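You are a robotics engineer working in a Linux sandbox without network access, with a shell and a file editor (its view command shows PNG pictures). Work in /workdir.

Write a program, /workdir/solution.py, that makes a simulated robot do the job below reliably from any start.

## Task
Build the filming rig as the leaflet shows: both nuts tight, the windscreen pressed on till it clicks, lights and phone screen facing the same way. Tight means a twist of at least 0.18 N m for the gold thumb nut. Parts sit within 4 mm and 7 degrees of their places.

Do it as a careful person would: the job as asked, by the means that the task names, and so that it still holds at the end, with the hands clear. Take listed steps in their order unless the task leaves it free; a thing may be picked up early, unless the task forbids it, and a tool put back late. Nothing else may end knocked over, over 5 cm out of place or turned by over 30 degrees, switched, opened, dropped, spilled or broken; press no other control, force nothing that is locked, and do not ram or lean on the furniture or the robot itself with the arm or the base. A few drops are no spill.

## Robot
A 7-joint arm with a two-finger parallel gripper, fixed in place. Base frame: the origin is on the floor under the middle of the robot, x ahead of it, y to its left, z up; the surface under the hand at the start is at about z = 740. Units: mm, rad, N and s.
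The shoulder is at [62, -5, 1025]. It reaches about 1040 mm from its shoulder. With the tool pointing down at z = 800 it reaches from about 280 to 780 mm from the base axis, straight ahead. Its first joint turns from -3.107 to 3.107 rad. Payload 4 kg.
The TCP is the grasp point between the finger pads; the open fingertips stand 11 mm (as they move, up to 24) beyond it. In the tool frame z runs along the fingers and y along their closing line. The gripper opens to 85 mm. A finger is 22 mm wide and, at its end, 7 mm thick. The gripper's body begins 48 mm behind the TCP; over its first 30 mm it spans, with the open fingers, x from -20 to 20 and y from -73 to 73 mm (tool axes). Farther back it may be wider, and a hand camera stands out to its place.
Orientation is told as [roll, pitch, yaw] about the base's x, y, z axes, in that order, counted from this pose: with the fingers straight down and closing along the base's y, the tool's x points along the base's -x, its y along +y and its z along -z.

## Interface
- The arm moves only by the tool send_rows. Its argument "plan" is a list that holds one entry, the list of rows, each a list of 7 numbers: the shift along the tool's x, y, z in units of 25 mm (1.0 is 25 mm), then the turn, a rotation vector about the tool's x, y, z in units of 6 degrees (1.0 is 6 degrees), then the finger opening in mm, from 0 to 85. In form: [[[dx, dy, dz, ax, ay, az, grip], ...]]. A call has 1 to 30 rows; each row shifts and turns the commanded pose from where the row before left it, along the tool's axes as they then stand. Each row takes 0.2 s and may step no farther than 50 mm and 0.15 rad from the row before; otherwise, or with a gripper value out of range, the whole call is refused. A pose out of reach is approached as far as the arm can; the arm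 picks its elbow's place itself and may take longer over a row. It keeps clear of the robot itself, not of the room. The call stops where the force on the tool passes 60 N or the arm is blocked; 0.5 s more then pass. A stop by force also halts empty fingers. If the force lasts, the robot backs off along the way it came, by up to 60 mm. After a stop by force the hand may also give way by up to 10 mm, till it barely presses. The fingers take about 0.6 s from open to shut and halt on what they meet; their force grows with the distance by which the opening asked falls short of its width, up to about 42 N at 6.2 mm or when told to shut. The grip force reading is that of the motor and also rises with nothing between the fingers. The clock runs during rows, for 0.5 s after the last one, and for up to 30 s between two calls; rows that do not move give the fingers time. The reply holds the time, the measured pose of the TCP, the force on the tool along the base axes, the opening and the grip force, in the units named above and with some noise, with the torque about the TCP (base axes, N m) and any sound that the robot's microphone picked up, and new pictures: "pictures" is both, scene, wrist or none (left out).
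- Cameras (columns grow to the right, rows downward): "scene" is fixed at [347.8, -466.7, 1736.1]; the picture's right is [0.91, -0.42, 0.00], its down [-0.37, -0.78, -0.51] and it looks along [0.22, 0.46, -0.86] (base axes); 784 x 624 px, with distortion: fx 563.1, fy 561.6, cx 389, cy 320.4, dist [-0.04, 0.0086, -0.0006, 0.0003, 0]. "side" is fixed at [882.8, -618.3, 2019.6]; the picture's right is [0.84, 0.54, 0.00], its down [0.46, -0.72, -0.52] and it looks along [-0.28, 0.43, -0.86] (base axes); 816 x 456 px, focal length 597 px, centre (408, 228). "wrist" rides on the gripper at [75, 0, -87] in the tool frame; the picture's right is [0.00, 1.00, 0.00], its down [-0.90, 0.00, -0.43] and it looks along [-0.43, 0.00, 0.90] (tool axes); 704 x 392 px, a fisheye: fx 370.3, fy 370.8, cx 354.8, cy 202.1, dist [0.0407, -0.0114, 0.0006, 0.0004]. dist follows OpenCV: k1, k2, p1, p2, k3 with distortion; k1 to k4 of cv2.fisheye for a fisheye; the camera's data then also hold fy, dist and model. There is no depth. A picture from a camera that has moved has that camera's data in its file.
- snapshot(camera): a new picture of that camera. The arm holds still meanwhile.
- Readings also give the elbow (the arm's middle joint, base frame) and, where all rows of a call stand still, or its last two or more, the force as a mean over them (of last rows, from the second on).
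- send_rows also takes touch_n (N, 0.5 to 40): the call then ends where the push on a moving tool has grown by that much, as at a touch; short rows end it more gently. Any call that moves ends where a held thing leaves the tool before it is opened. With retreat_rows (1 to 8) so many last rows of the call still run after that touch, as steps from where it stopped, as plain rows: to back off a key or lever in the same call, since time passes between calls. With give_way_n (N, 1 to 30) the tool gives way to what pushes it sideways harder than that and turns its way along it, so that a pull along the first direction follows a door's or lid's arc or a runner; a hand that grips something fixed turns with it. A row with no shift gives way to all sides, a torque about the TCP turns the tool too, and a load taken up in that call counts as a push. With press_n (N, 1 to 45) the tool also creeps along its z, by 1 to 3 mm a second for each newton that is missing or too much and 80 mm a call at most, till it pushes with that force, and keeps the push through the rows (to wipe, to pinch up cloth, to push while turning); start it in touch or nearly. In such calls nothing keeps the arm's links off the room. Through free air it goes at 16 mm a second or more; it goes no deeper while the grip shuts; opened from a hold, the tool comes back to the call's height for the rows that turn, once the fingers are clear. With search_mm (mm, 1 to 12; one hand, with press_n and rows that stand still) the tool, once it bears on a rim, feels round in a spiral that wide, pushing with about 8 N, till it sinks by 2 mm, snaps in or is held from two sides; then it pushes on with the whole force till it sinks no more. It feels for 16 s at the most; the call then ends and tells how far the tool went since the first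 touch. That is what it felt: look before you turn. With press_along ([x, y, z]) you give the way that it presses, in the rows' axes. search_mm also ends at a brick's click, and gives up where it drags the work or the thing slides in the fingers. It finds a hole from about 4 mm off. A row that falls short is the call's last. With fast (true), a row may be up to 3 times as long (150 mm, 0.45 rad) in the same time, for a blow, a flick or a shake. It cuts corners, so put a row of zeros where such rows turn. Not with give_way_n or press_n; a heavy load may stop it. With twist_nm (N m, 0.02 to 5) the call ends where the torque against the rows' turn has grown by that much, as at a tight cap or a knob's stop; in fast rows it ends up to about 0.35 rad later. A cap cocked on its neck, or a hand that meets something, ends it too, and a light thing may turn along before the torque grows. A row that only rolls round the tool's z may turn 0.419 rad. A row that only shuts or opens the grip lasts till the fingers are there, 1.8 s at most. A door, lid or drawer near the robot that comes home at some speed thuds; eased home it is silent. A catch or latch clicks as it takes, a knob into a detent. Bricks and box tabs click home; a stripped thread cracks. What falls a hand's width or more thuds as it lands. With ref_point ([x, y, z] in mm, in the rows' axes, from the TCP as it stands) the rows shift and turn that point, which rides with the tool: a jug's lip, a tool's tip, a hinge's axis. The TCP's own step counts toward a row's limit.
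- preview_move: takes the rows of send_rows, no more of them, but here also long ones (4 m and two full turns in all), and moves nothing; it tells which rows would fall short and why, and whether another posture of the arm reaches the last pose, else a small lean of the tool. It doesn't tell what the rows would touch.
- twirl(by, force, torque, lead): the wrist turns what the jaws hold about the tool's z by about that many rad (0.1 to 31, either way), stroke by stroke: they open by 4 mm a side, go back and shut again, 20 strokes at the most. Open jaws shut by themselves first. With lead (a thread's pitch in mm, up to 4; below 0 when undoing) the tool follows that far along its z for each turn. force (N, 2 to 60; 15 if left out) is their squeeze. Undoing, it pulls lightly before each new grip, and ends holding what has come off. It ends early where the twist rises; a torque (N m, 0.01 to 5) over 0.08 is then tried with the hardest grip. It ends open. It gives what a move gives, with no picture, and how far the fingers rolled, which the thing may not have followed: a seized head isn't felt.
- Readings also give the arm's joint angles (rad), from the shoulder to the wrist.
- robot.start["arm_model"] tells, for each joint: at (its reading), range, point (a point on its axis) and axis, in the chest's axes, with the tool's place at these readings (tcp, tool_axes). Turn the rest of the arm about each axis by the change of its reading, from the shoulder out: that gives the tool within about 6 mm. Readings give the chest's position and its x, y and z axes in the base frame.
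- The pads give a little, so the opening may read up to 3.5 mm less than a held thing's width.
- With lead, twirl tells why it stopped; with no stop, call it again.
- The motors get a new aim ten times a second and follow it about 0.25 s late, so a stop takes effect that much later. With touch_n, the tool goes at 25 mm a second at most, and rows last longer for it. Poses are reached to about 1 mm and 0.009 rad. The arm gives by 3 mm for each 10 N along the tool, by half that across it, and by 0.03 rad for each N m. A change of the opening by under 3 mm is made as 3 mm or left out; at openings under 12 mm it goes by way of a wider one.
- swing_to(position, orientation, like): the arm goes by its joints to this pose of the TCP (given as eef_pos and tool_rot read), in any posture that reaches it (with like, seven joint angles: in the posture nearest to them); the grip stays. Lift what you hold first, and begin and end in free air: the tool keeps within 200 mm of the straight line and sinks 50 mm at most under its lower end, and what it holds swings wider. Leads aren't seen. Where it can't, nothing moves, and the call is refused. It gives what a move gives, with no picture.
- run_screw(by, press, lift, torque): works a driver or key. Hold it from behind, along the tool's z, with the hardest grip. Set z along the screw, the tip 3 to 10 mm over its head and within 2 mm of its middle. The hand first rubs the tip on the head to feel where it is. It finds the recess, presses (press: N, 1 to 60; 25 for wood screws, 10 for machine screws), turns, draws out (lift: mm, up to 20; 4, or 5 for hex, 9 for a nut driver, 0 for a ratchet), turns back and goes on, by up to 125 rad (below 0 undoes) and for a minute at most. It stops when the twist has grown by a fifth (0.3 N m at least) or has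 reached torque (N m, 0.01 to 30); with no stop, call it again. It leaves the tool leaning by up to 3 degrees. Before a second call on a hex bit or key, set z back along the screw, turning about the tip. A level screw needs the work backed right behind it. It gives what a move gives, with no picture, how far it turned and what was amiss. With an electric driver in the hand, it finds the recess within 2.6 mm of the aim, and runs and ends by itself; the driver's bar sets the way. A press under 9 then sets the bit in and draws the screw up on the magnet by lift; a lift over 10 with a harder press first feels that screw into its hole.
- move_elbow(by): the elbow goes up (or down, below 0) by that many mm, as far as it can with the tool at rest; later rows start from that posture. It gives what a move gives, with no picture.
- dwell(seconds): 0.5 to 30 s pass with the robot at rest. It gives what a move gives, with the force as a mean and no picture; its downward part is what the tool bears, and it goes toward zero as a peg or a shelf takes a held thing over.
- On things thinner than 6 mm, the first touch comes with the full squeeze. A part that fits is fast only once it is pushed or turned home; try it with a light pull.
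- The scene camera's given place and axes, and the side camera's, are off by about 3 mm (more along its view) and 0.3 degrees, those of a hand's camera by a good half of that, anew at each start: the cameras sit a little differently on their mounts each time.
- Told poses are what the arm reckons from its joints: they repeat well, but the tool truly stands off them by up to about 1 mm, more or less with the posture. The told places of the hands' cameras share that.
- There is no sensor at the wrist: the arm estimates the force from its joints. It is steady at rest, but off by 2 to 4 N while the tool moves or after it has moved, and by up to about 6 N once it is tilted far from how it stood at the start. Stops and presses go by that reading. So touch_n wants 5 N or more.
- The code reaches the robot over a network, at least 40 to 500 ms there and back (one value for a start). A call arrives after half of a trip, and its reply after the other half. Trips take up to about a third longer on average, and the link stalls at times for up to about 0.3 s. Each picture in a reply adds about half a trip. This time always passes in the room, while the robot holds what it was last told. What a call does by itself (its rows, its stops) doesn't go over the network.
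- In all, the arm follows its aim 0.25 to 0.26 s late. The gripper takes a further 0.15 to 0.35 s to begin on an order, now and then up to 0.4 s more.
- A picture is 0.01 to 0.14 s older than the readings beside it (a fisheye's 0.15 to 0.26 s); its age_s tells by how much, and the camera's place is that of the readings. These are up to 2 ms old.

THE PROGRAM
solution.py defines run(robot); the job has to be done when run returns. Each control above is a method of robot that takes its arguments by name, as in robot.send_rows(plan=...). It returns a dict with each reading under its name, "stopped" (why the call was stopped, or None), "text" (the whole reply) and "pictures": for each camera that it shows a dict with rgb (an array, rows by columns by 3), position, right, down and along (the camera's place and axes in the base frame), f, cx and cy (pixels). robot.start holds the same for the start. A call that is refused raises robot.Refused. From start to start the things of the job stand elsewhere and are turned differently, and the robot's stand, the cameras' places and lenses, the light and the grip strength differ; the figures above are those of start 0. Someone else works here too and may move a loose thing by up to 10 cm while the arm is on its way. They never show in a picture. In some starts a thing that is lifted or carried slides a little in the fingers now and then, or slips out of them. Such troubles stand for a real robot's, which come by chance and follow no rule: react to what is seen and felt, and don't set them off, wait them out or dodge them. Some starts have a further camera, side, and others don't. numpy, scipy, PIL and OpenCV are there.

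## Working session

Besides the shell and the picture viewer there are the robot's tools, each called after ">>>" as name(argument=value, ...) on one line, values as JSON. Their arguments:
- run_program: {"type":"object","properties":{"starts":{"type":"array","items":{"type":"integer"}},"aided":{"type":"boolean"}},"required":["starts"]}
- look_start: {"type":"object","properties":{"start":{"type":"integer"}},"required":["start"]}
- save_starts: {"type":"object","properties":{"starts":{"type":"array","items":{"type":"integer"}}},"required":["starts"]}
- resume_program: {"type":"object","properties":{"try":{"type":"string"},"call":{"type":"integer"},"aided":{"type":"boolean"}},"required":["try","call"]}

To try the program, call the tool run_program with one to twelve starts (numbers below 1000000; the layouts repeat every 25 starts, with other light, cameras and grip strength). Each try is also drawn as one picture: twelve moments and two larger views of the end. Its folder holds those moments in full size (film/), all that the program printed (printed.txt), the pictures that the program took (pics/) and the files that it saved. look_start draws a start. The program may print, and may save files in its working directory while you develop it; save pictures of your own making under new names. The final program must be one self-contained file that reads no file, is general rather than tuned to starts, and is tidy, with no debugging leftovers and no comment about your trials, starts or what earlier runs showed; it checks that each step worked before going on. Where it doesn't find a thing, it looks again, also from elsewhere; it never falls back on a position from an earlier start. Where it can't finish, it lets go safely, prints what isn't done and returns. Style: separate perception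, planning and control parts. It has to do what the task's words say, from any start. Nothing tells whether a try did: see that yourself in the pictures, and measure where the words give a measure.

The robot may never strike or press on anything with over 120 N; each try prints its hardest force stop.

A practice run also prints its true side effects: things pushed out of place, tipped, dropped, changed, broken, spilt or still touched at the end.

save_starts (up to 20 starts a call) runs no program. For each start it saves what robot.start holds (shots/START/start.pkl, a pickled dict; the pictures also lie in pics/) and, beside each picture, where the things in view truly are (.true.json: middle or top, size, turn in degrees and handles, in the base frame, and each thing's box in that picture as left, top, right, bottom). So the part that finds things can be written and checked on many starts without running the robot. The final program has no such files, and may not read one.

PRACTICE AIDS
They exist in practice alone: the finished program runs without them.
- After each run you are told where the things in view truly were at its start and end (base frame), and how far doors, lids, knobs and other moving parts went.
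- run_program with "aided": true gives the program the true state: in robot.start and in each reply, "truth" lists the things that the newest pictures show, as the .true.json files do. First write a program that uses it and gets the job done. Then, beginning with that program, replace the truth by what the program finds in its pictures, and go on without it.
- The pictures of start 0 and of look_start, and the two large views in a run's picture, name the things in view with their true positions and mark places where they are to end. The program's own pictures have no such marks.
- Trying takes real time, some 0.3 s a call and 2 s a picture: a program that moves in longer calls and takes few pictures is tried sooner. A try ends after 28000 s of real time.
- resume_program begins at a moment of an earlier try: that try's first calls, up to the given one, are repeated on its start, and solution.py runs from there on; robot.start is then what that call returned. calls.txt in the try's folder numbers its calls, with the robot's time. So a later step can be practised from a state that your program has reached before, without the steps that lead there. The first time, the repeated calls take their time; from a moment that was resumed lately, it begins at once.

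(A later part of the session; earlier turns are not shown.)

>>> run_program(starts=[100,101,102,103,104,105,106,107,108,109,110,111], aided=true)

```text
start 100: the program crashed; ended at 0 s after 0 calls; force stops 0; side effects: none; picture: runs/018_start100/film.png
truly, at the start (base frame, mm): filming rig base middle [517.0, 259.0, 786.0], turned -175.0 degrees; white battery pack middle [485.0, 477.0, 752.0], turned 11.0 degrees; pink rig bar middle [707.0, 115.0, 748.0], turned -87.0 degrees; stand ring light middle [597.0, -315.0, 827.0], turned 180.0 degrees; blue phone cradle middle [460.0, -249.0, 773.0], turned 67.0 degrees; grey fill light middle [493.0, -3.0, 751.0], turned -13.0 degrees; red microphone mount middle [675.0, -370.0, 760.0], turned -108.0 degrees; black pop shield middle [597.0, -45.0, 806.0], turned 180.0 degrees; purple phone middle [602.0, 494.0, 814.0], turned 17.0 degrees; yellow light filter middle [622.0, 427.0, 780.0], turned 17.0 degrees; silver pencil microphone middle [635.0, 383.0, 797.0], turned 17.0 degrees; gold thumb nut middle [660.0, -162.0, 747.0], turned 88.0 degrees; gold thumb nut middle [707.0, -177.0, 747.0], turned -169.0 degrees; orange windscreen middle [654.0, 560.0, 760.0], turned -175.0 degrees; peg block middle [597.0, -180.0, 751.0], turned -90.0 degrees
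truly, at the end (base frame, mm): filming rig base middle [517.0, 259.0, 786.0], turned -175.0 degrees; white battery pack middle [485.0, 477.0, 752.0], turned 11.0 degrees; pink rig bar middle [707.0, 115.0, 748.0], turned -87.0 degrees; stand ring light middle [597.0, -315.0, 827.0], turned 180.0 degrees; blue phone cradle middle [460.0, -249.0, 773.0], turned 67.0 degrees; grey fill light middle [493.0, -3.0, 751.0], turned -13.0 degrees; red microphone mount middle [675.0, -370.0, 760.0], turned -108.0 degrees; black pop shield middle [597.0, -45.0, 806.0], turned 180.0 degrees; purple phone middle [602.0, 494.0, 814.0], turned 17.0 degrees; yellow light filter middle [622.0, 427.0, 780.0], turned 17.0 degrees; silver pencil microphone middle [635.0, 383.0, 797.0], turned 17.0 degrees; gold thumb nut middle [660.0, -162.0, 747.0], turned 88.0 degrees; gold thumb nut middle [707.0, -177.0, 747.0], turned -169.0 degrees; orange windscreen middle [654.0, 560.0, 760.0], turned -175.0 degrees; peg block middle [597.0, -180.0, 751.0], turned -90.0 degrees
Traceback (most recent call last):
  File "solution.py", line 2459, in <module>
    hook(None, 'fit_load', lambda r, k, h, v, *a: note('  load %.2f/%.0f' % (r[0].score, r[0].amount), 'SLIP' if r[1] else '', delta(h, r[0].frame), terr(k, v.tool @ r[0].frame)))
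    ~~~~^^^^^^^^^^^^^^^^^^^^^^^^^^^^^^^^^^^^^^^^^^^^^^^^^^^^^^^^^^^^^^^^^^^^^^^^^^^^^^^^^^^^^^^^^^^^^^^^^^^^^^^^^^^^^^^^^^^^^^^^^^^^^^^^^^^^^^^^^^^^^^^^^^^^^^^^^^^^^^^^^^^^^^^^^^^
  File "solution.py", line 2439, in hook
    d = globals(); f = d[name] if owner is None else getattr(owner, name)
                       ~^^^^^^
KeyError: 'fit_load'

start 101: the program crashed; ended at 0 s after 0 calls; force stops 0; side effects: none; picture: runs/018_start101/film.png
truly, at the start (base frame, mm): filming rig base middle [562.0, 214.0, 786.0], turned 79.0 degrees; white battery pack middle [346.0, 356.0, 752.0], turned 6.0 degrees; pink rig bar middle [704.0, 389.0, 748.0], turned 88.0 degrees; stand ring light middle [634.0, -232.0, 827.0], turned 169.0 degrees; blue phone cradle middle [412.0, 29.0, 773.0], turned 23.0 degrees; grey fill light middle [396.0, -76.0, 751.0], turned -84.0 degrees; red microphone mount middle [570.0, -196.0, 760.0], turned 84.0 degrees; black pop shield middle [684.0, 34.0, 806.0], turned 169.0 degrees; purple phone middle [617.0, 526.0, 814.0], turned -16.0 degrees; yellow light filter middle [598.0, 459.0, 780.0], turned -16.0 degrees; silver pencil microphone middle [585.0, 414.0, 797.0], turned -16.0 degrees; gold thumb nut middle [470.0, -238.0, 747.0], turned 151.0 degrees; gold thumb nut middle [447.0, 92.0, 747.0], turned 158.0 degrees; orange windscreen middle [475.0, 368.0, 760.0], turned -14.0 degrees; peg block middle [659.0, -99.0, 751.0], turned -101.0 degrees
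truly, at the end (base frame, mm): filming rig base middle [562.0, 214.0, 786.0], turned 79.0 degrees; white battery pack middle [346.0, 356.0, 752.0], turned 6.0 degrees; pink rig bar middle [704.0, 389.0, 748.0], turned 88.0 degrees; stand ring light middle [634.0, -232.0, 827.0], turned 169.0 degrees; blue phone cradle middle [412.0, 29.0, 773.0], turned 23.0 degrees; grey fill light middle [396.0, -76.0, 751.0], turned -84.0 degrees; red microphone mount middle [570.0, -196.0, 760.0], turned 84.0 degrees; black pop shield middle [684.0, 34.0, 806.0], turned 169.0 degrees; purple phone middle [617.0, 526.0, 814.0], turned -16.0 degrees; yellow light filter middle [598.0, 459.0, 780.0], turned -16.0 degrees; silver pencil microphone middle [585.0, 414.0, 797.0], turned -16.0 degrees; gold thumb nut middle [470.0, -238.0, 747.0], turned 151.0 degrees; gold thumb nut middle [447.0, 92.0, 747.0], turned 158.0 degrees; orange windscreen middle [475.0, 368.0, 760.0], turned -14.0 degrees; peg block middle [659.0, -99.0, 751.0], turned -101.0 degrees
Traceback (most recent call last):
  File "solution.py", line 2459, in <module>
    hook(None, 'fit_load', lambda r, k, h, v, *a: note('  load %.2f/%.0f' % (r[0].score, r[0].amount), 'SLIP' if r[1] else '', delta(h, r[0].frame), terr(k, v.tool @ r[0].frame)))
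    ~~~~^^^^^^^^^^^^^^^^^^^^^^^^^^^^^^^^^^^^^^^^^^^^^^^^^^^^^^^^^^^^^^^^^^^^^^^^^^^^^^^^^^^^^^^^^^^^^^^^^^^^^^^^^^^^^^^^^^^^^^^^^^^^^^^^^^^^^^^^^^^^^^^^^^^^^^^^^^^^^^^^^^^^^^^^^^^
  File "solution.py", line 2439, in hook
    d = globals(); f = d[name] if owner is None else getattr(owner, name)
                       ~^^^^^^
KeyError: 'fit_load'

start 102: the program crashed; ended at 0 s after 0 calls; force stops 0; side effects: none; picture: runs/018_start102/film.png
truly, at the start (base frame, mm): filming rig base middle [560.0, 144.0, 786.0], turned -83.0 degrees; white battery pack middle [407.0, 218.0, 752.0], turned -14.0 degrees; pink rig bar middle [701.0, 116.0, 748.0], turned -94.0 degrees; stand ring light middle [597.0, -315.0, 827.0], turned 180.0 degrees; blue phone cradle middle [515.0, -98.0, 773.0], turned 137.0 degrees; grey fill light middle [433.0, -22.0, 751.0], turned -158.0 degrees; red microphone mount middle [714.0, -150.0, 760.0], turned -19.0 degrees; black pop shield middle [597.0, -45.0, 806.0], turned 180.0 degrees; purple phone middle [584.0, 441.0, 814.0], turned -4.0 degrees; yellow light filter middle [580.0, 371.0, 780.0], turned -4.0 degrees; silver pencil microphone middle [577.0, 325.0, 797.0], turned -4.0 degrees; gold thumb nut middle [438.0, -128.0, 747.0], turned 117.0 degrees; gold thumb nut middle [429.0, 98.0, 747.0], turned -155.0 degrees; orange windscreen middle [576.0, 503.0, 760.0], turned -78.0 degrees; peg block middle [597.0, -180.0, 751.0], turned -90.0 degrees
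truly, at the end (base frame, mm): filming rig base middle [560.0, 144.0, 786.0], turned -83.0 degrees; white battery pack middle [407.0, 218.0, 752.0], turned -14.0 degrees; pink rig bar middle [701.0, 116.0, 748.0], turned -94.0 degrees; stand ring light middle [597.0, -315.0, 827.0], turned 180.0 degrees; blue phone cradle middle [515.0, -98.0, 773.0], turned 137.0 degrees; grey fill light middle [433.0, -22.0, 751.0], turned -158.0 degrees; red microphone mount middle [714.0, -150.0, 760.0], turned -19.0 degrees; black pop shield middle [597.0, -45.0, 806.0], turned 180.0 degrees; purple phone middle [584.0, 441.0, 814.0], turned -4.0 degrees; yellow light filter middle [580.0, 371.0, 780.0], turned -4.0 degrees; silver pencil microphone middle [577.0, 325.0, 797.0], turned -4.0 degrees; gold thumb nut middle [438.0, -128.0, 747.0], turned 117.0 degrees; gold thumb nut middle [429.0, 98.0, 747.0], turned -155.0 degrees; orange windscreen middle [576.0, 503.0, 760.0], turned -78.0 degrees; peg block middle [597.0, -180.0, 751.0], turned -90.0 degrees
Traceback (most recent call last):
  File "solution.py", line 2459, in <module>
    hook(None, 'fit_load', lambda r, k, h, v, *a: note('  load %.2f/%.0f' % (r[0].score, r[0].amount), 'SLIP' if r[1] else '', delta(h, r[0].frame), terr(k, v.tool @ r[0].frame)))
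    ~~~~^^^^^^^^^^^^^^^^^^^^^^^^^^^^^^^^^^^^^^^^^^^^^^^^^^^^^^^^^^^^^^^^^^^^^^^^^^^^^^^^^^^^^^^^^^^^^^^^^^^^^^^^^^^^^^^^^^^^^^^^^^^^^^^^^^^^^^^^^^^^^^^^^^^^^^^^^^^^^^^^^^^^^^^^^^^
  File "solution.py", line 2439, in hook
    d = globals(); f = d[name] if owner is None else getattr(owner, name)
                       ~^^^^^^
KeyError: 'fit_load'

start 103: the program crashed; ended at 0 s after 0 calls; force stops 0; side effects: none; picture: runs/018_start103/film.png
truly, at the start (base frame, mm): filming rig base middle [501.0, 262.0, 786.0], turned -177.0 degrees; white battery pack middle [502.0, 403.0, 752.0], turned -175.0 degrees; pink rig bar middle [667.0, 197.0, 748.0], turned -88.0 degrees; stand ring light middle [590.0, -211.0, 827.0], turned 180.0 degrees; blue phone cradle middle [358.0, -21.0, 773.0], turned 93.0 degrees; grey fill light middle [466.0, -254.0, 771.0], turned 64.0 degrees; red microphone mount middle [685.0, -76.0, 760.0], turned 163.0 degrees; black pop shield middle [590.0, 59.0, 806.0], turned 180.0 degrees; purple phone middle [627.0, 590.0, 814.0], turned -31.0 degrees; yellow light filter middle [592.0, 529.0, 780.0], turned -31.0 degrees; silver pencil microphone middle [568.0, 490.0, 797.0], turned -31.0 degrees; gold thumb nut middle [568.0, 165.0, 747.0], turned 135.0 degrees; gold thumb nut middle [474.0, -79.0, 747.0], turned 69.0 degrees; orange windscreen middle [495.0, 729.0, 760.0], turned 140.0 degrees; slotted block middle [596.0, 537.0, 752.0], turned 59.0 degrees
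truly, at the end (base frame, mm): filming rig base middle [501.0, 262.0, 786.0], turned -177.0 degrees; white battery pack middle [502.0, 403.0, 752.0], turned -175.0 degrees; pink rig bar middle [667.0, 197.0, 748.0], turned -88.0 degrees; stand ring light middle [590.0, -211.0, 827.0], turned 180.0 degrees; blue phone cradle middle [358.0, -21.0, 773.0], turned 93.0 degrees; grey fill light middle [466.0, -254.0, 771.0], turned 64.0 degrees; red microphone mount middle [685.0, -76.0, 760.0], turned 163.0 degrees; black pop shield middle [590.0, 59.0, 806.0], turned 180.0 degrees; purple phone middle [627.0, 590.0, 814.0], turned -31.0 degrees; yellow light filter middle [592.0, 529.0, 780.0], turned -31.0 degrees; silver pencil microphone middle [568.0, 490.0, 797.0], turned -31.0 degrees; gold thumb nut middle [568.0, 165.0, 747.0], turned 135.0 degrees; gold thumb nut middle [474.0, -79.0, 747.0], turned 69.0 degrees; orange windscreen middle [495.0, 729.0, 760.0], turned 140.0 degrees; slotted block middle [596.0, 537.0, 752.0], turned 59.0 degrees
Traceback (most recent call last):
  File "solution.py", line 2459, in <module>
    hook(None, 'fit_load', lambda r, k, h, v, *a: note('  load %.2f/%.0f' % (r[0].score, r[0].amount), 'SLIP' if r[1] else '', delta(h, r[0].frame), terr(k, v.tool @ r[0].frame)))
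    ~~~~^^^^^^^^^^^^^^^^^^^^^^^^^^^^^^^^^^^^^^^^^^^^^^^^^^^^^^^^^^^^^^^^^^^^^^^^^^^^^^^^^^^^^^^^^^^^^^^^^^^^^^^^^^^^^^^^^^^^^^^^^^^^^^^^^^^^^^^^^^^^^^^^^^^^^^^^^^^^^^^^^^^^^^^^^^^
  File "solution.py", line 2439, in hook
    d = globals(); f = d[name] if owner is None else getattr(owner, name)
                       ~^^^^^^
KeyError: 'fit_load'

start 104: the program crashed; ended at 0 s after 0 calls; force stops 0; side effects: none; picture: runs/018_start104/film.png
truly, at the start (base frame, mm): filming rig base middle [612.0, 135.0, 786.0], turned -90.0 degrees; white battery pack middle [484.0, 469.0, 752.0], turned 13.0 degrees; pink rig bar middle [467.0, 195.0, 748.0], turned -104.0 degrees; stand ring light middle [626.0, -345.0, 827.0], turned 176.0 degrees; blue phone cradle middle [487.0, -205.0, 773.0], turned -109.0 degrees; grey fill light middle [727.0, -140.0, 751.0], turned 30.0 degrees; red microphone mount middle [776.0, 46.0, 760.0], turned 143.0 degrees; black pop shield middle [645.0, -76.0, 806.0], turned 176.0 degrees; purple phone middle [591.0, 457.0, 814.0], turned 25.0 degrees; yellow light filter middle [620.0, 393.0, 780.0], turned 25.0 degrees; silver pencil microphone middle [639.0, 351.0, 797.0], turned 25.0 degrees; gold thumb nut middle [472.0, -45.0, 747.0], turned 150.0 degrees; gold thumb nut middle [707.0, 112.0, 747.0], turned 33.0 degrees; orange windscreen middle [830.0, 364.0, 760.0], turned 74.0 degrees; peg block middle [635.0, -210.0, 751.0], turned -94.0 degrees
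truly, at the end (base frame, mm): filming rig base middle [612.0, 135.0, 786.0], turned -90.0 degrees; white battery pack middle [484.0, 469.0, 752.0], turned 13.0 degrees; pink rig bar middle [467.0, 195.0, 748.0], turned -104.0 degrees; stand ring light middle [626.0, -345.0, 827.0], turned 176.0 degrees; blue phone cradle middle [487.0, -205.0, 773.0], turned -109.0 degrees; grey fill light middle [727.0, -140.0, 751.0], turned 30.0 degrees; red microphone mount middle [776.0, 46.0, 760.0], turned 143.0 degrees; black pop shield middle [645.0, -76.0, 806.0], turned 176.0 degrees; purple phone middle [591.0, 457.0, 814.0], turned 25.0 degrees; yellow light filter middle [620.0, 393.0, 780.0], turned 25.0 degrees; silver pencil microphone middle [639.0, 351.0, 797.0], turned 25.0 degrees; gold thumb nut middle [472.0, -45.0, 747.0], turned 150.0 degrees; gold thumb nut middle [707.0, 112.0, 747.0], turned 33.0 degrees; orange windscreen middle [830.0, 364.0, 760.0], turned 74.0 degrees; peg block middle [635.0, -210.0, 751.0], turned -94.0 degrees
Traceback (most recent call last):
  File "solution.py", line 2459, in <module>
    hook(None, 'fit_load', lambda r, k, h, v, *a: note('  load %.2f/%.0f' % (r[0].score, r[0].amount), 'SLIP' if r[1] else '', delta(h, r[0].frame), terr(k, v.tool @ r[0].frame)))
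    ~~~~^^^^^^^^^^^^^^^^^^^^^^^^^^^^^^^^^^^^^^^^^^^^^^^^^^^^^^^^^^^^^^^^^^^^^^^^^^^^^^^^^^^^^^^^^^^^^^^^^^^^^^^^^^^^^^^^^^^^^^^^^^^^^^^^^^^^^^^^^^^^^^^^^^^^^^^^^^^^^^^^^^^^^^^^^^^
  File "solution.py", line 2439, in hook
    d = globals(); f = d[name] if owner is None else getattr(owner, name)
                       ~^^^^^^
KeyError: 'fit_load'

start 105: the program crashed; ended at 0 s after 0 calls; force stops 0; side effects: none; picture: runs/018_start105/film.png
truly, at the start (base frame, mm): filming rig base middle [391.0, 215.0, 786.0], turned -161.0 degrees; white battery pack middle [683.0, 405.0, 752.0], turned -75.0 degrees; pink rig bar middle [658.0, 102.0, 748.0], turned -94.0 degrees; stand ring light middle [597.0, -415.0, 827.0], turned 180.0 degrees; blue phone cradle middle [340.0, -39.0, 773.0], turned 70.0 degrees; grey fill light middle [442.0, -429.0, 751.0], turned 134.0 degrees; red microphone mount middle [665.0, -252.0, 760.0], turned -8.0 degrees; black pop shield middle [597.0, -145.0, 806.0], turned 180.0 degrees; purple phone middle [574.0, 393.0, 814.0], turned -8.0 degrees; yellow light filter middle [564.0, 324.0, 780.0], turned -8.0 degrees; silver pencil microphone middle [558.0, 278.0, 797.0], turned -8.0 degrees; gold thumb nut middle [458.0, 63.0, 747.0], turned 67.0 degrees; gold thumb nut middle [463.0, -20.0, 747.0], turned -6.0 degrees; orange windscreen middle [413.0, 353.0, 760.0], turned -30.0 degrees; peg block middle [597.0, -280.0, 751.0], turned -90.0 degrees
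truly, at the end (base frame, mm): filming rig base middle [391.0, 215.0, 786.0], turned -161.0 degrees; white battery pack middle [683.0, 405.0, 752.0], turned -75.0 degrees; pink rig bar middle [658.0, 102.0, 748.0], turned -94.0 degrees; stand ring light middle [597.0, -415.0, 827.0], turned 180.0 degrees; blue phone cradle middle [340.0, -39.0, 773.0], turned 70.0 degrees; grey fill light middle [442.0, -429.0, 751.0], turned 134.0 degrees; red microphone mount middle [665.0, -252.0, 760.0], turned -8.0 degrees; black pop shield middle [597.0, -145.0, 806.0], turned 180.0 degrees; purple phone middle [574.0, 393.0, 814.0], turned -8.0 degrees; yellow light filter middle [564.0, 324.0, 780.0], turned -8.0 degrees; silver pencil microphone middle [558.0, 278.0, 797.0], turned -8.0 degrees; gold thumb nut middle [458.0, 63.0, 747.0], turned 67.0 degrees; gold thumb nut middle [463.0, -20.0, 747.0], turned -6.0 degrees; orange windscreen middle [413.0, 353.0, 760.0], turned -30.0 degrees; peg block middle [597.0, -280.0, 751.0], turned -90.0 degrees
Traceback (most recent call last):
  File "solution.py", line 2459, in <module>
    hook(None, 'fit_load', lambda r, k, h, v, *a: note('  load %.2f/%.0f' % (r[0].score, r[0].amount), 'SLIP' if r[1] else '', delta(h, r[0].frame), terr(k, v.tool @ r[0].frame)))
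    ~~~~^^^^^^^^^^^^^^^^^^^^^^^^^^^^^^^^^^^^^^^^^^^^^^^^^^^^^^^^^^^^^^^^^^^^^^^^^^^^^^^^^^^^^^^^^^^^^^^^^^^^^^^^^^^^^^^^^^^^^^^^^^^^^^^^^^^^^^^^^^^^^^^^^^^^^^^^^^^^^^^^^^^^^^^^^^^
  File "solution.py", line 2439, in hook
    d = globals(); f = d[name] if owner is None else getattr(owner, name)
                       ~^^^^^^
KeyError: 'fit_load'

start 106: the program crashed; ended at 0 s after 0 calls; force stops 0; side effects: none; picture: runs/018_start106/film.png
truly, at the start (base frame, mm): filming rig base middle [576.0, 184.0, 786.0], turned -147.0 degrees; white battery pack middle [742.0, 461.0, 752.0], turned 56.0 degrees; pink rig bar middle [758.0, 155.0, 748.0], turned 90.0 degrees; stand ring light middle [662.0, -348.0, 827.0], turned -180.0 degrees; blue phone cradle middle [572.0, -283.0, 773.0], turned 29.0 degrees; grey fill light middle [598.0, 9.0, 751.0], turned 2.0 degrees; red microphone mount middle [736.0, -147.0, 760.0], turned 15.0 degrees; black pop shield middle [660.0, -78.0, 806.0], turned -180.0 degrees; purple phone middle [545.0, 480.0, 814.0], turned 27.0 degrees; yellow light filter middle [576.0, 417.0, 780.0], turned 27.0 degrees; silver pencil microphone middle [597.0, 376.0, 797.0], turned 27.0 degrees; gold thumb nut middle [553.0, -8.0, 747.0], turned 112.0 degrees; gold thumb nut middle [441.0, -3.0, 747.0], turned 3.0 degrees; orange windscreen middle [648.0, 579.0, 760.0], turned -54.0 degrees; slotted block middle [572.0, 425.0, 752.0], turned 117.0 degrees
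truly, at the end (base frame, mm): filming rig base middle [576.0, 184.0, 786.0], turned -147.0 degrees; white battery pack middle [742.0, 461.0, 752.0], turned 56.0 degrees; pink rig bar middle [758.0, 155.0, 748.0], turned 90.0 degrees; stand ring light middle [662.0, -348.0, 827.0], turned -180.0 degrees; blue phone cradle middle [572.0, -283.0, 773.0], turned 29.0 degrees; grey fill light middle [598.0, 9.0, 751.0], turned 2.0 degrees; red microphone mount middle [736.0, -147.0, 760.0], turned 15.0 degrees; black pop shield middle [660.0, -78.0, 806.0], turned -180.0 degrees; purple phone middle [545.0, 480.0, 814.0], turned 27.0 degrees; yellow light filter middle [576.0, 417.0, 780.0], turned 27.0 degrees; silver pencil microphone middle [597.0, 376.0, 797.0], turned 27.0 degrees; gold thumb nut middle [553.0, -8.0, 747.0], turned 112.0 degrees; gold thumb nut middle [441.0, -3.0, 747.0], turned 3.0 degrees; orange windscreen middle [648.0, 579.0, 760.0], turned -54.0 degrees; slotted block middle [572.0, 425.0, 752.0], turned 117.0 degrees
Traceback (most recent call last):
  File "solution.py", line 2459, in <module>
    hook(None, 'fit_load', lambda r, k, h, v, *a: note('  load %.2f/%.0f' % (r[0].score, r[0].amount), 'SLIP' if r[1] else '', delta(h, r[0].frame), terr(k, v.tool @ r[0].frame)))
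    ~~~~^^^^^^^^^^^^^^^^^^^^^^^^^^^^^^^^^^^^^^^^^^^^^^^^^^^^^^^^^^^^^^^^^^^^^^^^^^^^^^^^^^^^^^^^^^^^^^^^^^^^^^^^^^^^^^^^^^^^^^^^^^^^^^^^^^^^^^^^^^^^^^^^^^^^^^^^^^^^^^^^^^^^^^^^^^^
  File "solution.py", line 2439, in hook
    d = globals(); f = d[name] if owner is None else getattr(owner, name)
                       ~^^^^^^
KeyError: 'fit_load'

start 107: the program crashed; ended at 0 s after 0 calls; force stops 0; side effects: none; picture: runs/018_start107/film.png
truly, at the start (base frame, mm): filming rig base middle [477.0, 158.0, 786.0], turned -135.0 degrees; white battery pack middle [370.0, 357.0, 752.0], turned 100.0 degrees; pink rig bar middle [682.0, 370.0, 748.0], turned -86.0 degrees; stand ring light middle [581.0, -325.0, 827.0], turned 177.0 degrees; blue phone cradle middle [812.0, -234.0, 773.0], turned -156.0 degrees; grey fill light middle [700.0, -66.0, 751.0], turned -101.0 degrees; red microphone mount middle [374.0, -94.0, 760.0], turned -148.0 degrees; black pop shield middle [596.0, -56.0, 806.0], turned 177.0 degrees; purple phone middle [559.0, 487.0, 814.0], turned 1.0 degrees; yellow light filter middle [561.0, 417.0, 780.0], turned 1.0 degrees; silver pencil microphone middle [562.0, 371.0, 797.0], turned 1.0 degrees; gold thumb nut middle [838.0, -121.0, 747.0], turned -66.0 degrees; gold thumb nut middle [430.0, -2.0, 747.0], turned -22.0 degrees; orange windscreen middle [589.0, 308.0, 760.0], turned 94.0 degrees; slotted block middle [561.0, 426.0, 752.0], turned 91.0 degrees
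truly, at the end (base frame, mm): filming rig base middle [477.0, 158.0, 786.0], turned -135.0 degrees; white battery pack middle [370.0, 357.0, 752.0], turned 100.0 degrees; pink rig bar middle [682.0, 370.0, 748.0], turned -86.0 degrees; stand ring light middle [581.0, -325.0, 827.0], turned 177.0 degrees; blue phone cradle middle [812.0, -234.0, 773.0], turned -156.0 degrees; grey fill light middle [700.0, -66.0, 751.0], turned -101.0 degrees; red microphone mount middle [374.0, -94.0, 760.0], turned -148.0 degrees; black pop shield middle [596.0, -56.0, 806.0], turned 177.0 degrees; purple phone middle [559.0, 487.0, 814.0], turned 1.0 degrees; yellow light filter middle [561.0, 417.0, 780.0], turned 1.0 degrees; silver pencil microphone middle [562.0, 371.0, 797.0], turned 1.0 degrees; gold thumb nut middle [838.0, -121.0, 747.0], turned -66.0 degrees; gold thumb nut middle [430.0, -2.0, 747.0], turned -22.0 degrees; orange windscreen middle [589.0, 308.0, 760.0], turned 94.0 degrees; slotted block middle [561.0, 426.0, 752.0], turned 91.0 degrees
Traceback (most recent call last):
  File "solution.py", line 2459, in <module>
    hook(None, 'fit_load', lambda r, k, h, v, *a: note('  load %.2f/%.0f' % (r[0].score, r[0].amount), 'SLIP' if r[1] else '', delta(h, r[0].frame), terr(k, v.tool @ r[0].frame)))
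    ~~~~^^^^^^^^^^^^^^^^^^^^^^^^^^^^^^^^^^^^^^^^^^^^^^^^^^^^^^^^^^^^^^^^^^^^^^^^^^^^^^^^^^^^^^^^^^^^^^^^^^^^^^^^^^^^^^^^^^^^^^^^^^^^^^^^^^^^^^^^^^^^^^^^^^^^^^^^^^^^^^^^^^^^^^^^^^^
  File "solution.py", line 2439, in hook
    d = globals(); f = d[name] if owner is None else getattr(owner, name)
                       ~^^^^^^
KeyError: 'fit_load'

start 108: the program crashed; ended at 0 s after 0 calls; force stops 0; side effects: none; picture: runs/018_start108/film.png
truly, at the start (base frame, mm): filming rig base middle [438.0, 49.0, 786.0], turned -6.0 degrees; white battery pack middle [562.0, 185.0, 752.0], turned 163.0 degrees; pink rig bar middle [665.0, 85.0, 748.0], turned -90.0 degrees; stand ring light middle [558.0, -391.0, 827.0], turned 174.0 degrees; blue phone cradle middle [743.0, -226.0, 773.0], turned 114.0 degrees; grey fill light middle [603.0, -11.0, 751.0], turned 176.0 degrees; red microphone mount middle [657.0, -186.0, 760.0], turned 9.0 degrees; black pop shield middle [585.0, -122.0, 806.0], turned 174.0 degrees; purple phone middle [538.0, 504.0, 814.0], turned 6.0 degrees; yellow light filter middle [545.0, 435.0, 780.0], turned 6.0 degrees; silver pencil microphone middle [549.0, 389.0, 797.0], turned 6.0 degrees; gold thumb nut middle [578.0, 280.0, 747.0], turned 96.0 degrees; gold thumb nut middle [455.0, -217.0, 747.0], turned -174.0 degrees; orange windscreen middle [333.0, 233.0, 760.0], turned 158.0 degrees
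truly, at the end (base frame, mm): filming rig base middle [438.0, 49.0, 786.0], turned -6.0 degrees; white battery pack middle [562.0, 185.0, 752.0], turned 163.0 degrees; pink rig bar middle [665.0, 85.0, 748.0], turned -90.0 degrees; stand ring light middle [558.0, -391.0, 827.0], turned 174.0 degrees; blue phone cradle middle [743.0, -226.0, 773.0], turned 114.0 degrees; grey fill light middle [603.0, -11.0, 751.0], turned 176.0 degrees; red microphone mount middle [657.0, -186.0, 760.0], turned 9.0 degrees; black pop shield middle [585.0, -122.0, 806.0], turned 174.0 degrees; purple phone middle [538.0, 504.0, 814.0], turned 6.0 degrees; yellow light filter middle [545.0, 435.0, 780.0], turned 6.0 degrees; silver pencil microphone middle [549.0, 389.0, 797.0], turned 6.0 degrees; gold thumb nut middle [578.0, 280.0, 747.0], turned 96.0 degrees; gold thumb nut middle [455.0, -217.0, 747.0], turned -174.0 degrees; orange windscreen middle [333.0, 233.0, 760.0], turned 158.0 degrees
Traceback (most recent call last):
  File "solution.py", line 2459, in <module>
    hook(None, 'fit_load', lambda r, k, h, v, *a: note('  load %.2f/%.0f' % (r[0].score, r[0].amount), 'SLIP' if r[1] else '', delta(h, r[0].frame), terr(k, v.tool @ r[0].frame)))
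    ~~~~^^^^^^^^^^^^^^^^^^^^^^^^^^^^^^^^^^^^^^^^^^^^^^^^^^^^^^^^^^^^^^^^^^^^^^^^^^^^^^^^^^^^^^^^^^^^^^^^^^^^^^^^^^^^^^^^^^^^^^^^^^^^^^^^^^^^^^^^^^^^^^^^^^^^^^^^^^^^^^^^^^^^^^^^^^^
  File "solution.py", line 2439, in hook
    d = globals(); f = d[name] if owner is None else getattr(owner, name)
                       ~^^^^^^
KeyError: 'fit_load'

start 109: the program crashed; ended at 0 s after 0 calls; force stops 0; side effects: none; picture: runs/018_start109/film.png
truly, at the start (base frame, mm): filming rig base middle [559.0, 145.0, 786.0], turned -93.0 degrees; white battery pack middle [672.0, 376.0, 752.0], turned -108.0 degrees; pink rig bar middle [426.0, 225.0, 748.0], turned -102.0 degrees; stand ring light middle [599.0, -306.0, 827.0], turned 178.0 degrees; blue phone cradle middle [370.0, -143.0, 773.0], turned 37.0 degrees; grey fill light middle [710.0, -84.0, 751.0], turned 80.0 degrees; red microphone mount middle [667.0, 46.0, 760.0], turned -3.0 degrees; black pop shield middle [609.0, -36.0, 806.0], turned 178.0 degrees; purple phone middle [550.0, 563.0, 814.0], turned 11.0 degrees; yellow light filter middle [564.0, 495.0, 780.0], turned 11.0 degrees; silver pencil microphone middle [573.0, 450.0, 797.0], turned 11.0 degrees; gold thumb nut middle [720.0, 62.0, 747.0], turned -77.0 degrees; gold thumb nut middle [454.0, -49.0, 747.0], turned 33.0 degrees; orange windscreen middle [451.0, 529.0, 760.0], turned 80.0 degrees; slotted block middle [562.0, 504.0, 752.0], turned 101.0 degrees; filming rig leaflet middle [865.0, 195.0, 873.0], turned -95.0 degrees
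truly, at the end (base frame, mm): filming rig base middle [559.0, 145.0, 786.0], turned -93.0 degrees; white battery pack middle [672.0, 376.0, 752.0], turned -108.0 degrees; pink rig bar middle [426.0, 225.0, 748.0], turned -102.0 degrees; stand ring light middle [599.0, -306.0, 827.0], turned 178.0 degrees; blue phone cradle middle [370.0, -143.0, 773.0], turned 37.0 degrees; grey fill light middle [710.0, -84.0, 751.0], turned 80.0 degrees; red microphone mount middle [667.0, 46.0, 760.0], turned -3.0 degrees; black pop shield middle [609.0, -36.0, 806.0], turned 178.0 degrees; purple phone middle [550.0, 563.0, 814.0], turned 11.0 degrees; yellow light filter middle [564.0, 495.0, 780.0], turned 11.0 degrees; silver pencil microphone middle [573.0, 450.0, 797.0], turned 11.0 degrees; gold thumb nut middle [720.0, 62.0, 747.0], turned -77.0 degrees; gold thumb nut middle [454.0, -49.0, 747.0], turned 33.0 degrees; orange windscreen middle [451.0, 529.0, 760.0], turned 80.0 degrees; slotted block middle [562.0, 504.0, 752.0], turned 101.0 degrees; filming rig leaflet middle [865.0, 195.0, 873.0], turned -95.0 degrees
Traceback (most recent call last):
  File "solution.py", line 2459, in <module>
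    hook(None, 'fit_load', lambda r, k, h, v, *a: note('  load %.2f/%.0f' % (r[0].score, r[0].amount), 'SLIP' if r[1] else '', delta(h, r[0].frame), terr(k, v.tool @ r[0].frame)))
    ~~~~^^^^^^^^^^^^^^^^^^^^^^^^^^^^^^^^^^^^^^^^^^^^^^^^^^^^^^^^^^^^^^^^^^^^^^^^^^^^^^^^^^^^^^^^^^^^^^^^^^^^^^^^^^^^^^^^^^^^^^^^^^^^^^^^^^^^^^^^^^^^^^^^^^^^^^^^^^^^^^^^^^^^^^^^^^^
  File "solution.py", line 2439, in hook
    d = globals(); f = d[name] if owner is None else getattr(owner, name)
                       ~^^^^^^
KeyError: 'fit_load'

start 110: the program crashed; ended at 0 s after 0 calls; force stops 0; side effects: none; picture: runs/018_start110/film.png
truly, at the start (base frame, mm): filming rig base middle [452.0, 166.0, 786.0], turned -149.0 degrees; white battery pack middle [484.0, 335.0, 752.0], turned -5.0 degrees; pink rig bar middle [665.0, 135.0, 748.0], turned -90.0 degrees; stand ring light middle [597.0, -315.0, 827.0], turned 180.0 degrees; blue phone cradle middle [711.0, -66.0, 773.0], turned -85.0 degrees; grey fill light middle [641.0, -395.0, 751.0], turned -53.0 degrees; red microphone mount middle [756.0, -208.0, 760.0], turned -67.0 degrees; black pop shield middle [597.0, -45.0, 806.0], turned 180.0 degrees; purple phone middle [587.0, 521.0, 814.0], turned -6.0 degrees; yellow light filter middle [580.0, 452.0, 780.0], turned -6.0 degrees; silver pencil microphone middle [575.0, 406.0, 797.0], turned -6.0 degrees; gold thumb nut middle [407.0, -39.0, 747.0], turned 26.0 degrees; gold thumb nut middle [524.0, -1.0, 747.0], turned -160.0 degrees; orange windscreen middle [560.0, 599.0, 760.0], turned -140.0 degrees
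truly, at the end (base frame, mm): filming rig base middle [452.0, 166.0, 786.0], turned -149.0 degrees; white battery pack middle [484.0, 335.0, 752.0], turned -5.0 degrees; pink rig bar middle [665.0, 135.0, 748.0], turned -90.0 degrees; stand ring light middle [597.0, -315.0, 827.0], turned 180.0 degrees; blue phone cradle middle [711.0, -66.0, 773.0], turned -85.0 degrees; grey fill light middle [641.0, -395.0, 751.0], turned -53.0 degrees; red microphone mount middle [756.0, -208.0, 760.0], turned -67.0 degrees; black pop shield middle [597.0, -45.0, 806.0], turned 180.0 degrees; purple phone middle [587.0, 521.0, 814.0], turned -6.0 degrees; yellow light filter middle [580.0, 452.0, 780.0], turned -6.0 degrees; silver pencil microphone middle [575.0, 406.0, 797.0], turned -6.0 degrees; gold thumb nut middle [407.0, -39.0, 747.0], turned 26.0 degrees; gold thumb nut middle [524.0, -1.0, 747.0], turned -160.0 degrees; orange windscreen middle [560.0, 599.0, 760.0], turned -140.0 degrees
Traceback (most recent call last):
  File "solution.py", line 2459, in <module>
    hook(None, 'fit_load', lambda r, k, h, v, *a: note('  load %.2f/%.0f' % (r[0].score, r[0].amount), 'SLIP' if r[1] else '', delta(h, r[0].frame), terr(k, v.tool @ r[0].frame)))
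    ~~~~^^^^^^^^^^^^^^^^^^^^^^^^^^^^^^^^^^^^^^^^^^^^^^^^^^^^^^^^^^^^^^^^^^^^^^^^^^^^^^^^^^^^^^^^^^^^^^^^^^^^^^^^^^^^^^^^^^^^^^^^^^^^^^^^^^^^^^^^^^^^^^^^^^^^^^^^^^^^^^^^^^^^^^^^^^^
  File "solution.py", line 2439, in hook
    d = globals(); f = d[name] if owner is None else getattr(owner, name)
                       ~^^^^^^
KeyError: 'fit_load'

start 111: the program crashed; ended at 0 s after 0 calls; force stops 0; side effects: none; picture: runs/018_start111/film.png
truly, at the start (base frame, mm): filming rig base middle [608.0, 138.0, 786.0], turned -90.0 degrees; white battery pack middle [372.0, 173.0, 752.0], turned -128.0 degrees; pink rig bar middle [715.0, 135.0, 748.0], turned -90.0 degrees; stand ring light middle [621.0, -347.0, 827.0], turned -175.0 degrees; blue phone cradle middle [452.0, -33.0, 773.0], turned -112.0 degrees; grey fill light middle [486.0, -242.0, 751.0], turned -113.0 degrees; red microphone mount middle [539.0, -8.0, 760.0], turned -109.0 degrees; black pop shield middle [598.0, -78.0, 806.0], turned -175.0 degrees; purple phone middle [649.0, 476.0, 814.0], turned -20.0 degrees; yellow light filter middle [625.0, 410.0, 780.0], turned -20.0 degrees; silver pencil microphone middle [609.0, 367.0, 797.0], turned -20.0 degrees; gold thumb nut middle [488.0, 187.0, 747.0], turned -90.0 degrees; gold thumb nut middle [799.0, -38.0, 747.0], turned -88.0 degrees; orange windscreen middle [537.0, 623.0, 760.0], turned -114.0 degrees
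truly, at the end (base frame, mm): filming rig base middle [608.0, 138.0, 786.0], turned -90.0 degrees; white battery pack middle [372.0, 173.0, 752.0], turned -128.0 degrees; pink rig bar middle [715.0, 135.0, 748.0], turned -90.0 degrees; stand ring light middle [621.0, -347.0, 827.0], turned -175.0 degrees; blue phone cradle middle [452.0, -33.0, 773.0], turned -112.0 degrees; grey fill light middle [486.0, -242.0, 751.0], turned -113.0 degrees; red microphone mount middle [539.0, -8.0, 760.0], turned -109.0 degrees; black pop shield middle [598.0, -78.0, 806.0], turned -175.0 degrees; purple phone middle [649.0, 476.0, 814.0], turned -20.0 degrees; yellow light filter middle [625.0, 410.0, 780.0], turned -20.0 degrees; silver pencil microphone middle [609.0, 367.0, 797.0], turned -20.0 degrees; gold thumb nut middle [488.0, 187.0, 747.0], turned -90.0 degrees; gold thumb nut middle [799.0, -38.0, 747.0], turned -88.0 degrees; orange windscreen middle [537.0, 623.0, 760.0], turned -114.0 degrees
Traceback (most recent call last):
  File "solution.py", line 2459, in <module>
    hook(None, 'fit_load', lambda r, k, h, v, *a: note('  load %.2f/%.0f' % (r[0].score, r[0].amount), 'SLIP' if r[1] else '', delta(h, r[0].frame), terr(k, v.tool @ r[0].frame)))
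    ~~~~^^^^^^^^^^^^^^^^^^^^^^^^^^^^^^^^^^^^^^^^^^^^^^^^^^^^^^^^^^^^^^^^^^^^^^^^^^^^^^^^^^^^^^^^^^^^^^^^^^^^^^^^^^^^^^^^^^^^^^^^^^^^^^^^^^^^^^^^^^^^^^^^^^^^^^^^^^^^^^^^^^^^^^^^^^^
  File "solution.py", line 2439, in hook
    d = globals(); f = d[name] if owner is None else getattr(owner, name)
                       ~^^^^^^
KeyError: 'fit_load'
```

```bash
cd /workdir && ls && wc -l src/* dev/* && cat dev/build.sh && cat dev/rec.py && cat tmp/s0.txt
```

```text
__pycache__
dev
pics
runs
shots
solution.py
src
start0
tmp
    13 src/00_head.py
   265 src/10_geometry.py
   246 src/20_parts.py
   264 src/30_camera.py
   212 src/40_finding.py
   113 src/45_world.py
    71 src/47_closeup.py
    97 src/48_load.py
    61 src/50_kinematics.py
   181 src/55_space.py
   168 src/60_grasps.py
   181 src/65_steps.py
   122 src/70_arm.py
   219 src/75_worker.py
   126 src/80_fitting.py
    77 src/90_job.py
    60 dev/base.py
    14 dev/build.sh
    14 dev/calls.py
    11 dev/cmdpose.py
    13 dev/crop.py
    36 dev/det.py
    17 dev/e1.py
    24 dev/e2.py
    27 dev/e3.py
    19 dev/e4.py
    17 dev/e5.py
    32 dev/e6.py
    23 dev/e7.py
    18 dev/ed.py
    39 dev/kin.py
   109 dev/lib.py
    13 dev/loads_old.py
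    18 dev/loadset.py
    66 dev/models.py
    19 dev/mont.py
     9 dev/pics.py
     8 dev/plan.py
    86 dev/rec.py
    37 dev/replay.py
    28 dev/survey.py
    39 dev/worlds.py
    28 dev/x1.py
    11 dev/x2.py
  3251 total
#!/bin/bash
# usage: build.sh final | build.sh STOP [RUN SEAT]
cd /workdir
if [ "$1" = final ]; then cat src/*.py > solution.py; else
cat src/*.py dev/rec.py $EXTRA > solution.py
python3 - "$@" >> solution.py <<'P'
import sys,pickle,base64
print('STOP =',sys.argv[1]); s=None
if len(sys.argv)>2:
    k=sys.argv[3]; n,s=pickle.load(open(f'runs/{sys.argv[2]}/log.pkl','rb'))['states'][int(k) if k.isdigit() else k]; s=base64.b64encode(pickle.dumps(s)); print('resume at own call',n,file=sys.stderr)
print('STATE =',s)
P
fi
python3 -m py_compile solution.py && wc -l solution.py

# ---------------- dev: recording and resuming ----------------
import pickle, traceback, time as _time, base64
np.set_printoptions(precision=2, suppress=True, linewidth=170)
KINDS = {k.name: k for k in list(globals().values()) if isinstance(k, Kind)}
DEV = dict(log=[], states={}, notes=[], worker=None)
def note(*a):
    DEV['notes'].append('[%d] ' % (len(DEV['log']) - 1) + ' '.join(str(round(x, 2)) if isinstance(x, float) else str(x) for x in a))
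    if DEV.get('echo'): _print(DEV['notes'][-1])
_print = print
def print(*a): note(*a)
def state_of(w):
    return dict(table=w.world.table, mount=w.mount_error, things=[(t.kind.name, t.frame.copy(), SEATS.index(t.seat) if t.seat else None) for t in w.world.things])
def restore(w, s):
    w.world.table, w.mount_error = s['table'], s['mount']
    w.world.things = [Thing(KINDS[n], f, None if i is None else SEATS[i]) for n, f, i in s['things']]
def strip(r):
    return {**r, 'pictures': {k: {a: b for a, b in p.items() if a != 'rgb'} for k, p in (r.get('pictures') or {}).items()}}
class Recorder:
    def __init__(s, robot):
        s.robot, s.start, s.Refused = robot, robot.start, robot.Refused
        DEV['log'].append(('start', {}, strip(robot.start)))
    def __getattr__(s, name):
        def call(**k):
            t0 = _time.time()
            try: r = getattr(s.robot, name)(**k)
            except s.Refused as e:
                DEV['log'].append((name, k, str(e))); note('REFUSED', name, e); raise
            DEV['log'].append((name, k, dict(strip(r), real=_time.time() - t0)))
            if 'heard' in r['text']: note('SOUND', r.get('heard'))
            return r
        return call
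def hook(owner, name, after=None, before=None):
    d = globals(); f = d[name] if owner is None else getattr(owner, name)
    def g(*a, **k):
        if before: before(*a, **k)
        r = f(*a, **k)
        if after: after(r, *a, **k)
        return r
    if owner is None: d[name] = g
    else: setattr(owner, name, g)
def delta(a, b, p=(0, 0, 0)): return '%s %s' % (apply(b, p) - apply(a, p), rotvec_of(b[:3, :3] @ a[:3, :3].T) / DEG)
def brief(f): return '%.2f(%.2f/%.2f/%.0f)' % (rating(f), f.score, f.colour, f.amount)
TN = {'base':'rig base','bar':'rig bar','microphone':'pencil mic','phone':'purple phone','leaflet':'rig leaflet'}
def terr(kind, frame):
    r = next((r for n, k, r in [e for e in DEV['log'] if e][::-1] if not isinstance(r, str) and r.get('truth')), None)
    c = [t for t in r['truth'] if TN.get(kind.name, kind.name) in t['name']] if r else []
    if not c: return ''
    m = apply(frame, kind.middle); t = min(c, key=lambda t: norm(m - t['centre']))
    return ' T%s t%d' % ((t['centre'] - m).round(1), t['tilt'])
hook(None, 'note_changes', lambda r, *a: (DEV.update(quiet=0), (r[0] or r[1]) and note('  CHANGES', [[t.kind.name for t in x] for x in r])), lambda *a: DEV.update(quiet=1))
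hook(None, 'refit', lambda r, w, t, v: (not DEV.get('quiet') or rating(r) < 0.2) and note('  refit', t.kind.name, brief(r), delta(t.frame, r.frame, t.kind.middle), terr(t.kind, r.frame)))
hook(None, 'search_near', lambda r, w, k, p, *a, **o: note('  NEAR', k.name, brief(r), apply(r.frame, k.middle) - p, 'tilt', round(tilt_of(r.frame) / DEG), terr(k, r.frame)))
hook(None, 'fit_load', lambda r, k, h, v, *a: note('  load %.2f/%.0f' % (r[0].score, r[0].amount), 'SLIP' if r[1] else '', delta(h, r[0].frame), terr(k, v.tool @ r[0].frame)))
hook(None, 'plan_site', lambda r, *a: note('site', r and (r[0][0, 0], r[1], [t.kind.name for t in r[2]]), 'cpu', _time.process_time()))
hook(Fitting, 'enter', lambda r, f, *a: note('  enter', r, a, 'short', float(f.short), f.arm.tool[:2, 3] - f.home[:2, 3]))
hook(Fitting, 'push_home', lambda r, f: note('  home', r, float(f.short)))
hook(Fitting, 'screw_down', lambda r, f: note('  screwed', r, float(f.short), f.arm.reply['stopped']))
hook(Fitting, 'confirm', lambda r, f, t: note('  confirm', r, DEV.get('seated'), terr(t.kind, t.frame)))
hook(None, 'examine', lambda r, k, fr, v, o, st, *a, **b: st is SEATED and DEV.update(seated=brief(r) + delta(fr, r.frame)))
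hook(Fitting, 'press_on', lambda r, f, t: note('  pressed', r, f.arm.sounds))
hook(Arm, 'push', lambda r, a, f, i, fl: note('    push %d felt %.1f over floor %.1f' % (f, r, a.tool[2, 3] - fl)))
hook(Worker, 'first_survey', lambda r, w: note('survey', w.world.missing() and [k.name for k in w.world.missing()], [(t.kind.name, terr(t.kind, t.frame)) for t in w.world.things if 0]))
def _save(w, seat):
    DEV['states'][SEATS.index(seat)] = DEV['states']['c%d' % (len(DEV['log']) - 1)] = (len(DEV['log']) - 1, state_of(w))
    if SEATS.index(seat) >= STOP: raise KeyboardInterrupt
    note('=== seat', SEATS.index(seat), seat.kind.name, 't', w.arm.reply['time'], 'cpu', _time.process_time())
    if w.arm.reply.get('truth'): w.arm.robot.snapshot(camera='scene')
hook(None, 'install', before=_save)
hook(Worker, '__init__', lambda r, w, *a: DEV.update(worker=w))
hook(Worker, 'take', before=lambda w, t, g: note('take', t.kind.name, 'cost', float(g.cost), 'w', g.width, 'tilt', round(tilt_of(g.tool_at(t.kind, t.frame), -Z) / DEG), 'up-tilt', round(tilt_of(g.hand, -Z) / DEG)))
hook(Worker, 'close_on', lambda r, w, *a: note('  width', w.arm.opening))
_prepare = prepare
def prepare(w):
    if STATE: restore(w, pickle.loads(base64.b64decode(STATE)))
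    else: _prepare(w)
_run = run
def run(robot):
    try: _run(Recorder(robot))
    except KeyboardInterrupt: pass
    except Exception: note(traceback.format_exc()[-900:])
    if DEV['worker']: DEV['states']['end'] = (len(DEV['log']) - 1, state_of(DEV['worker']))
    if not DEV.get('echo'):
        pickle.dump(dict(log=DEV['log'], states=DEV['states'], state0=STATE), open('log.pkl', 'wb'))
        open('notes.txt', 'w').write('\n'.join(DEV['notes']) + '\n')
        _print(DEV['notes'][-1][-200:])
_start51 30s MISSING windscreen | ERR bar e5 t0 y1, light filter e5 t1 y0, microphone e5 t0 y-0, leaflet e450 t0 y90 | low 
_start54 39s MISSING phone | ERR slotted block e6 t0 y-0 | low light filter 0.46/0.86
_start56 39s MISSING phone | ERR slotted block e15 t0 y-0, light filter e5 t0 y-1, microphone e374 t61 y0, leaflet e38 t0 y0 | low light filter 0.53/0.77, microphone 0.46/0.99
_start57 22s  | ERR base e14 t0 y8, thumb nut e425 t0 y-0, leaflet e654 t0 y93 | low thumb nut 0.77/0.95
6_start1 23s  | ERR base e11 t0 y7, leaflet e447 t0 y90 | low 
6_start3 43s  | ERR fill light e33 t-0 y-178 | low 
```

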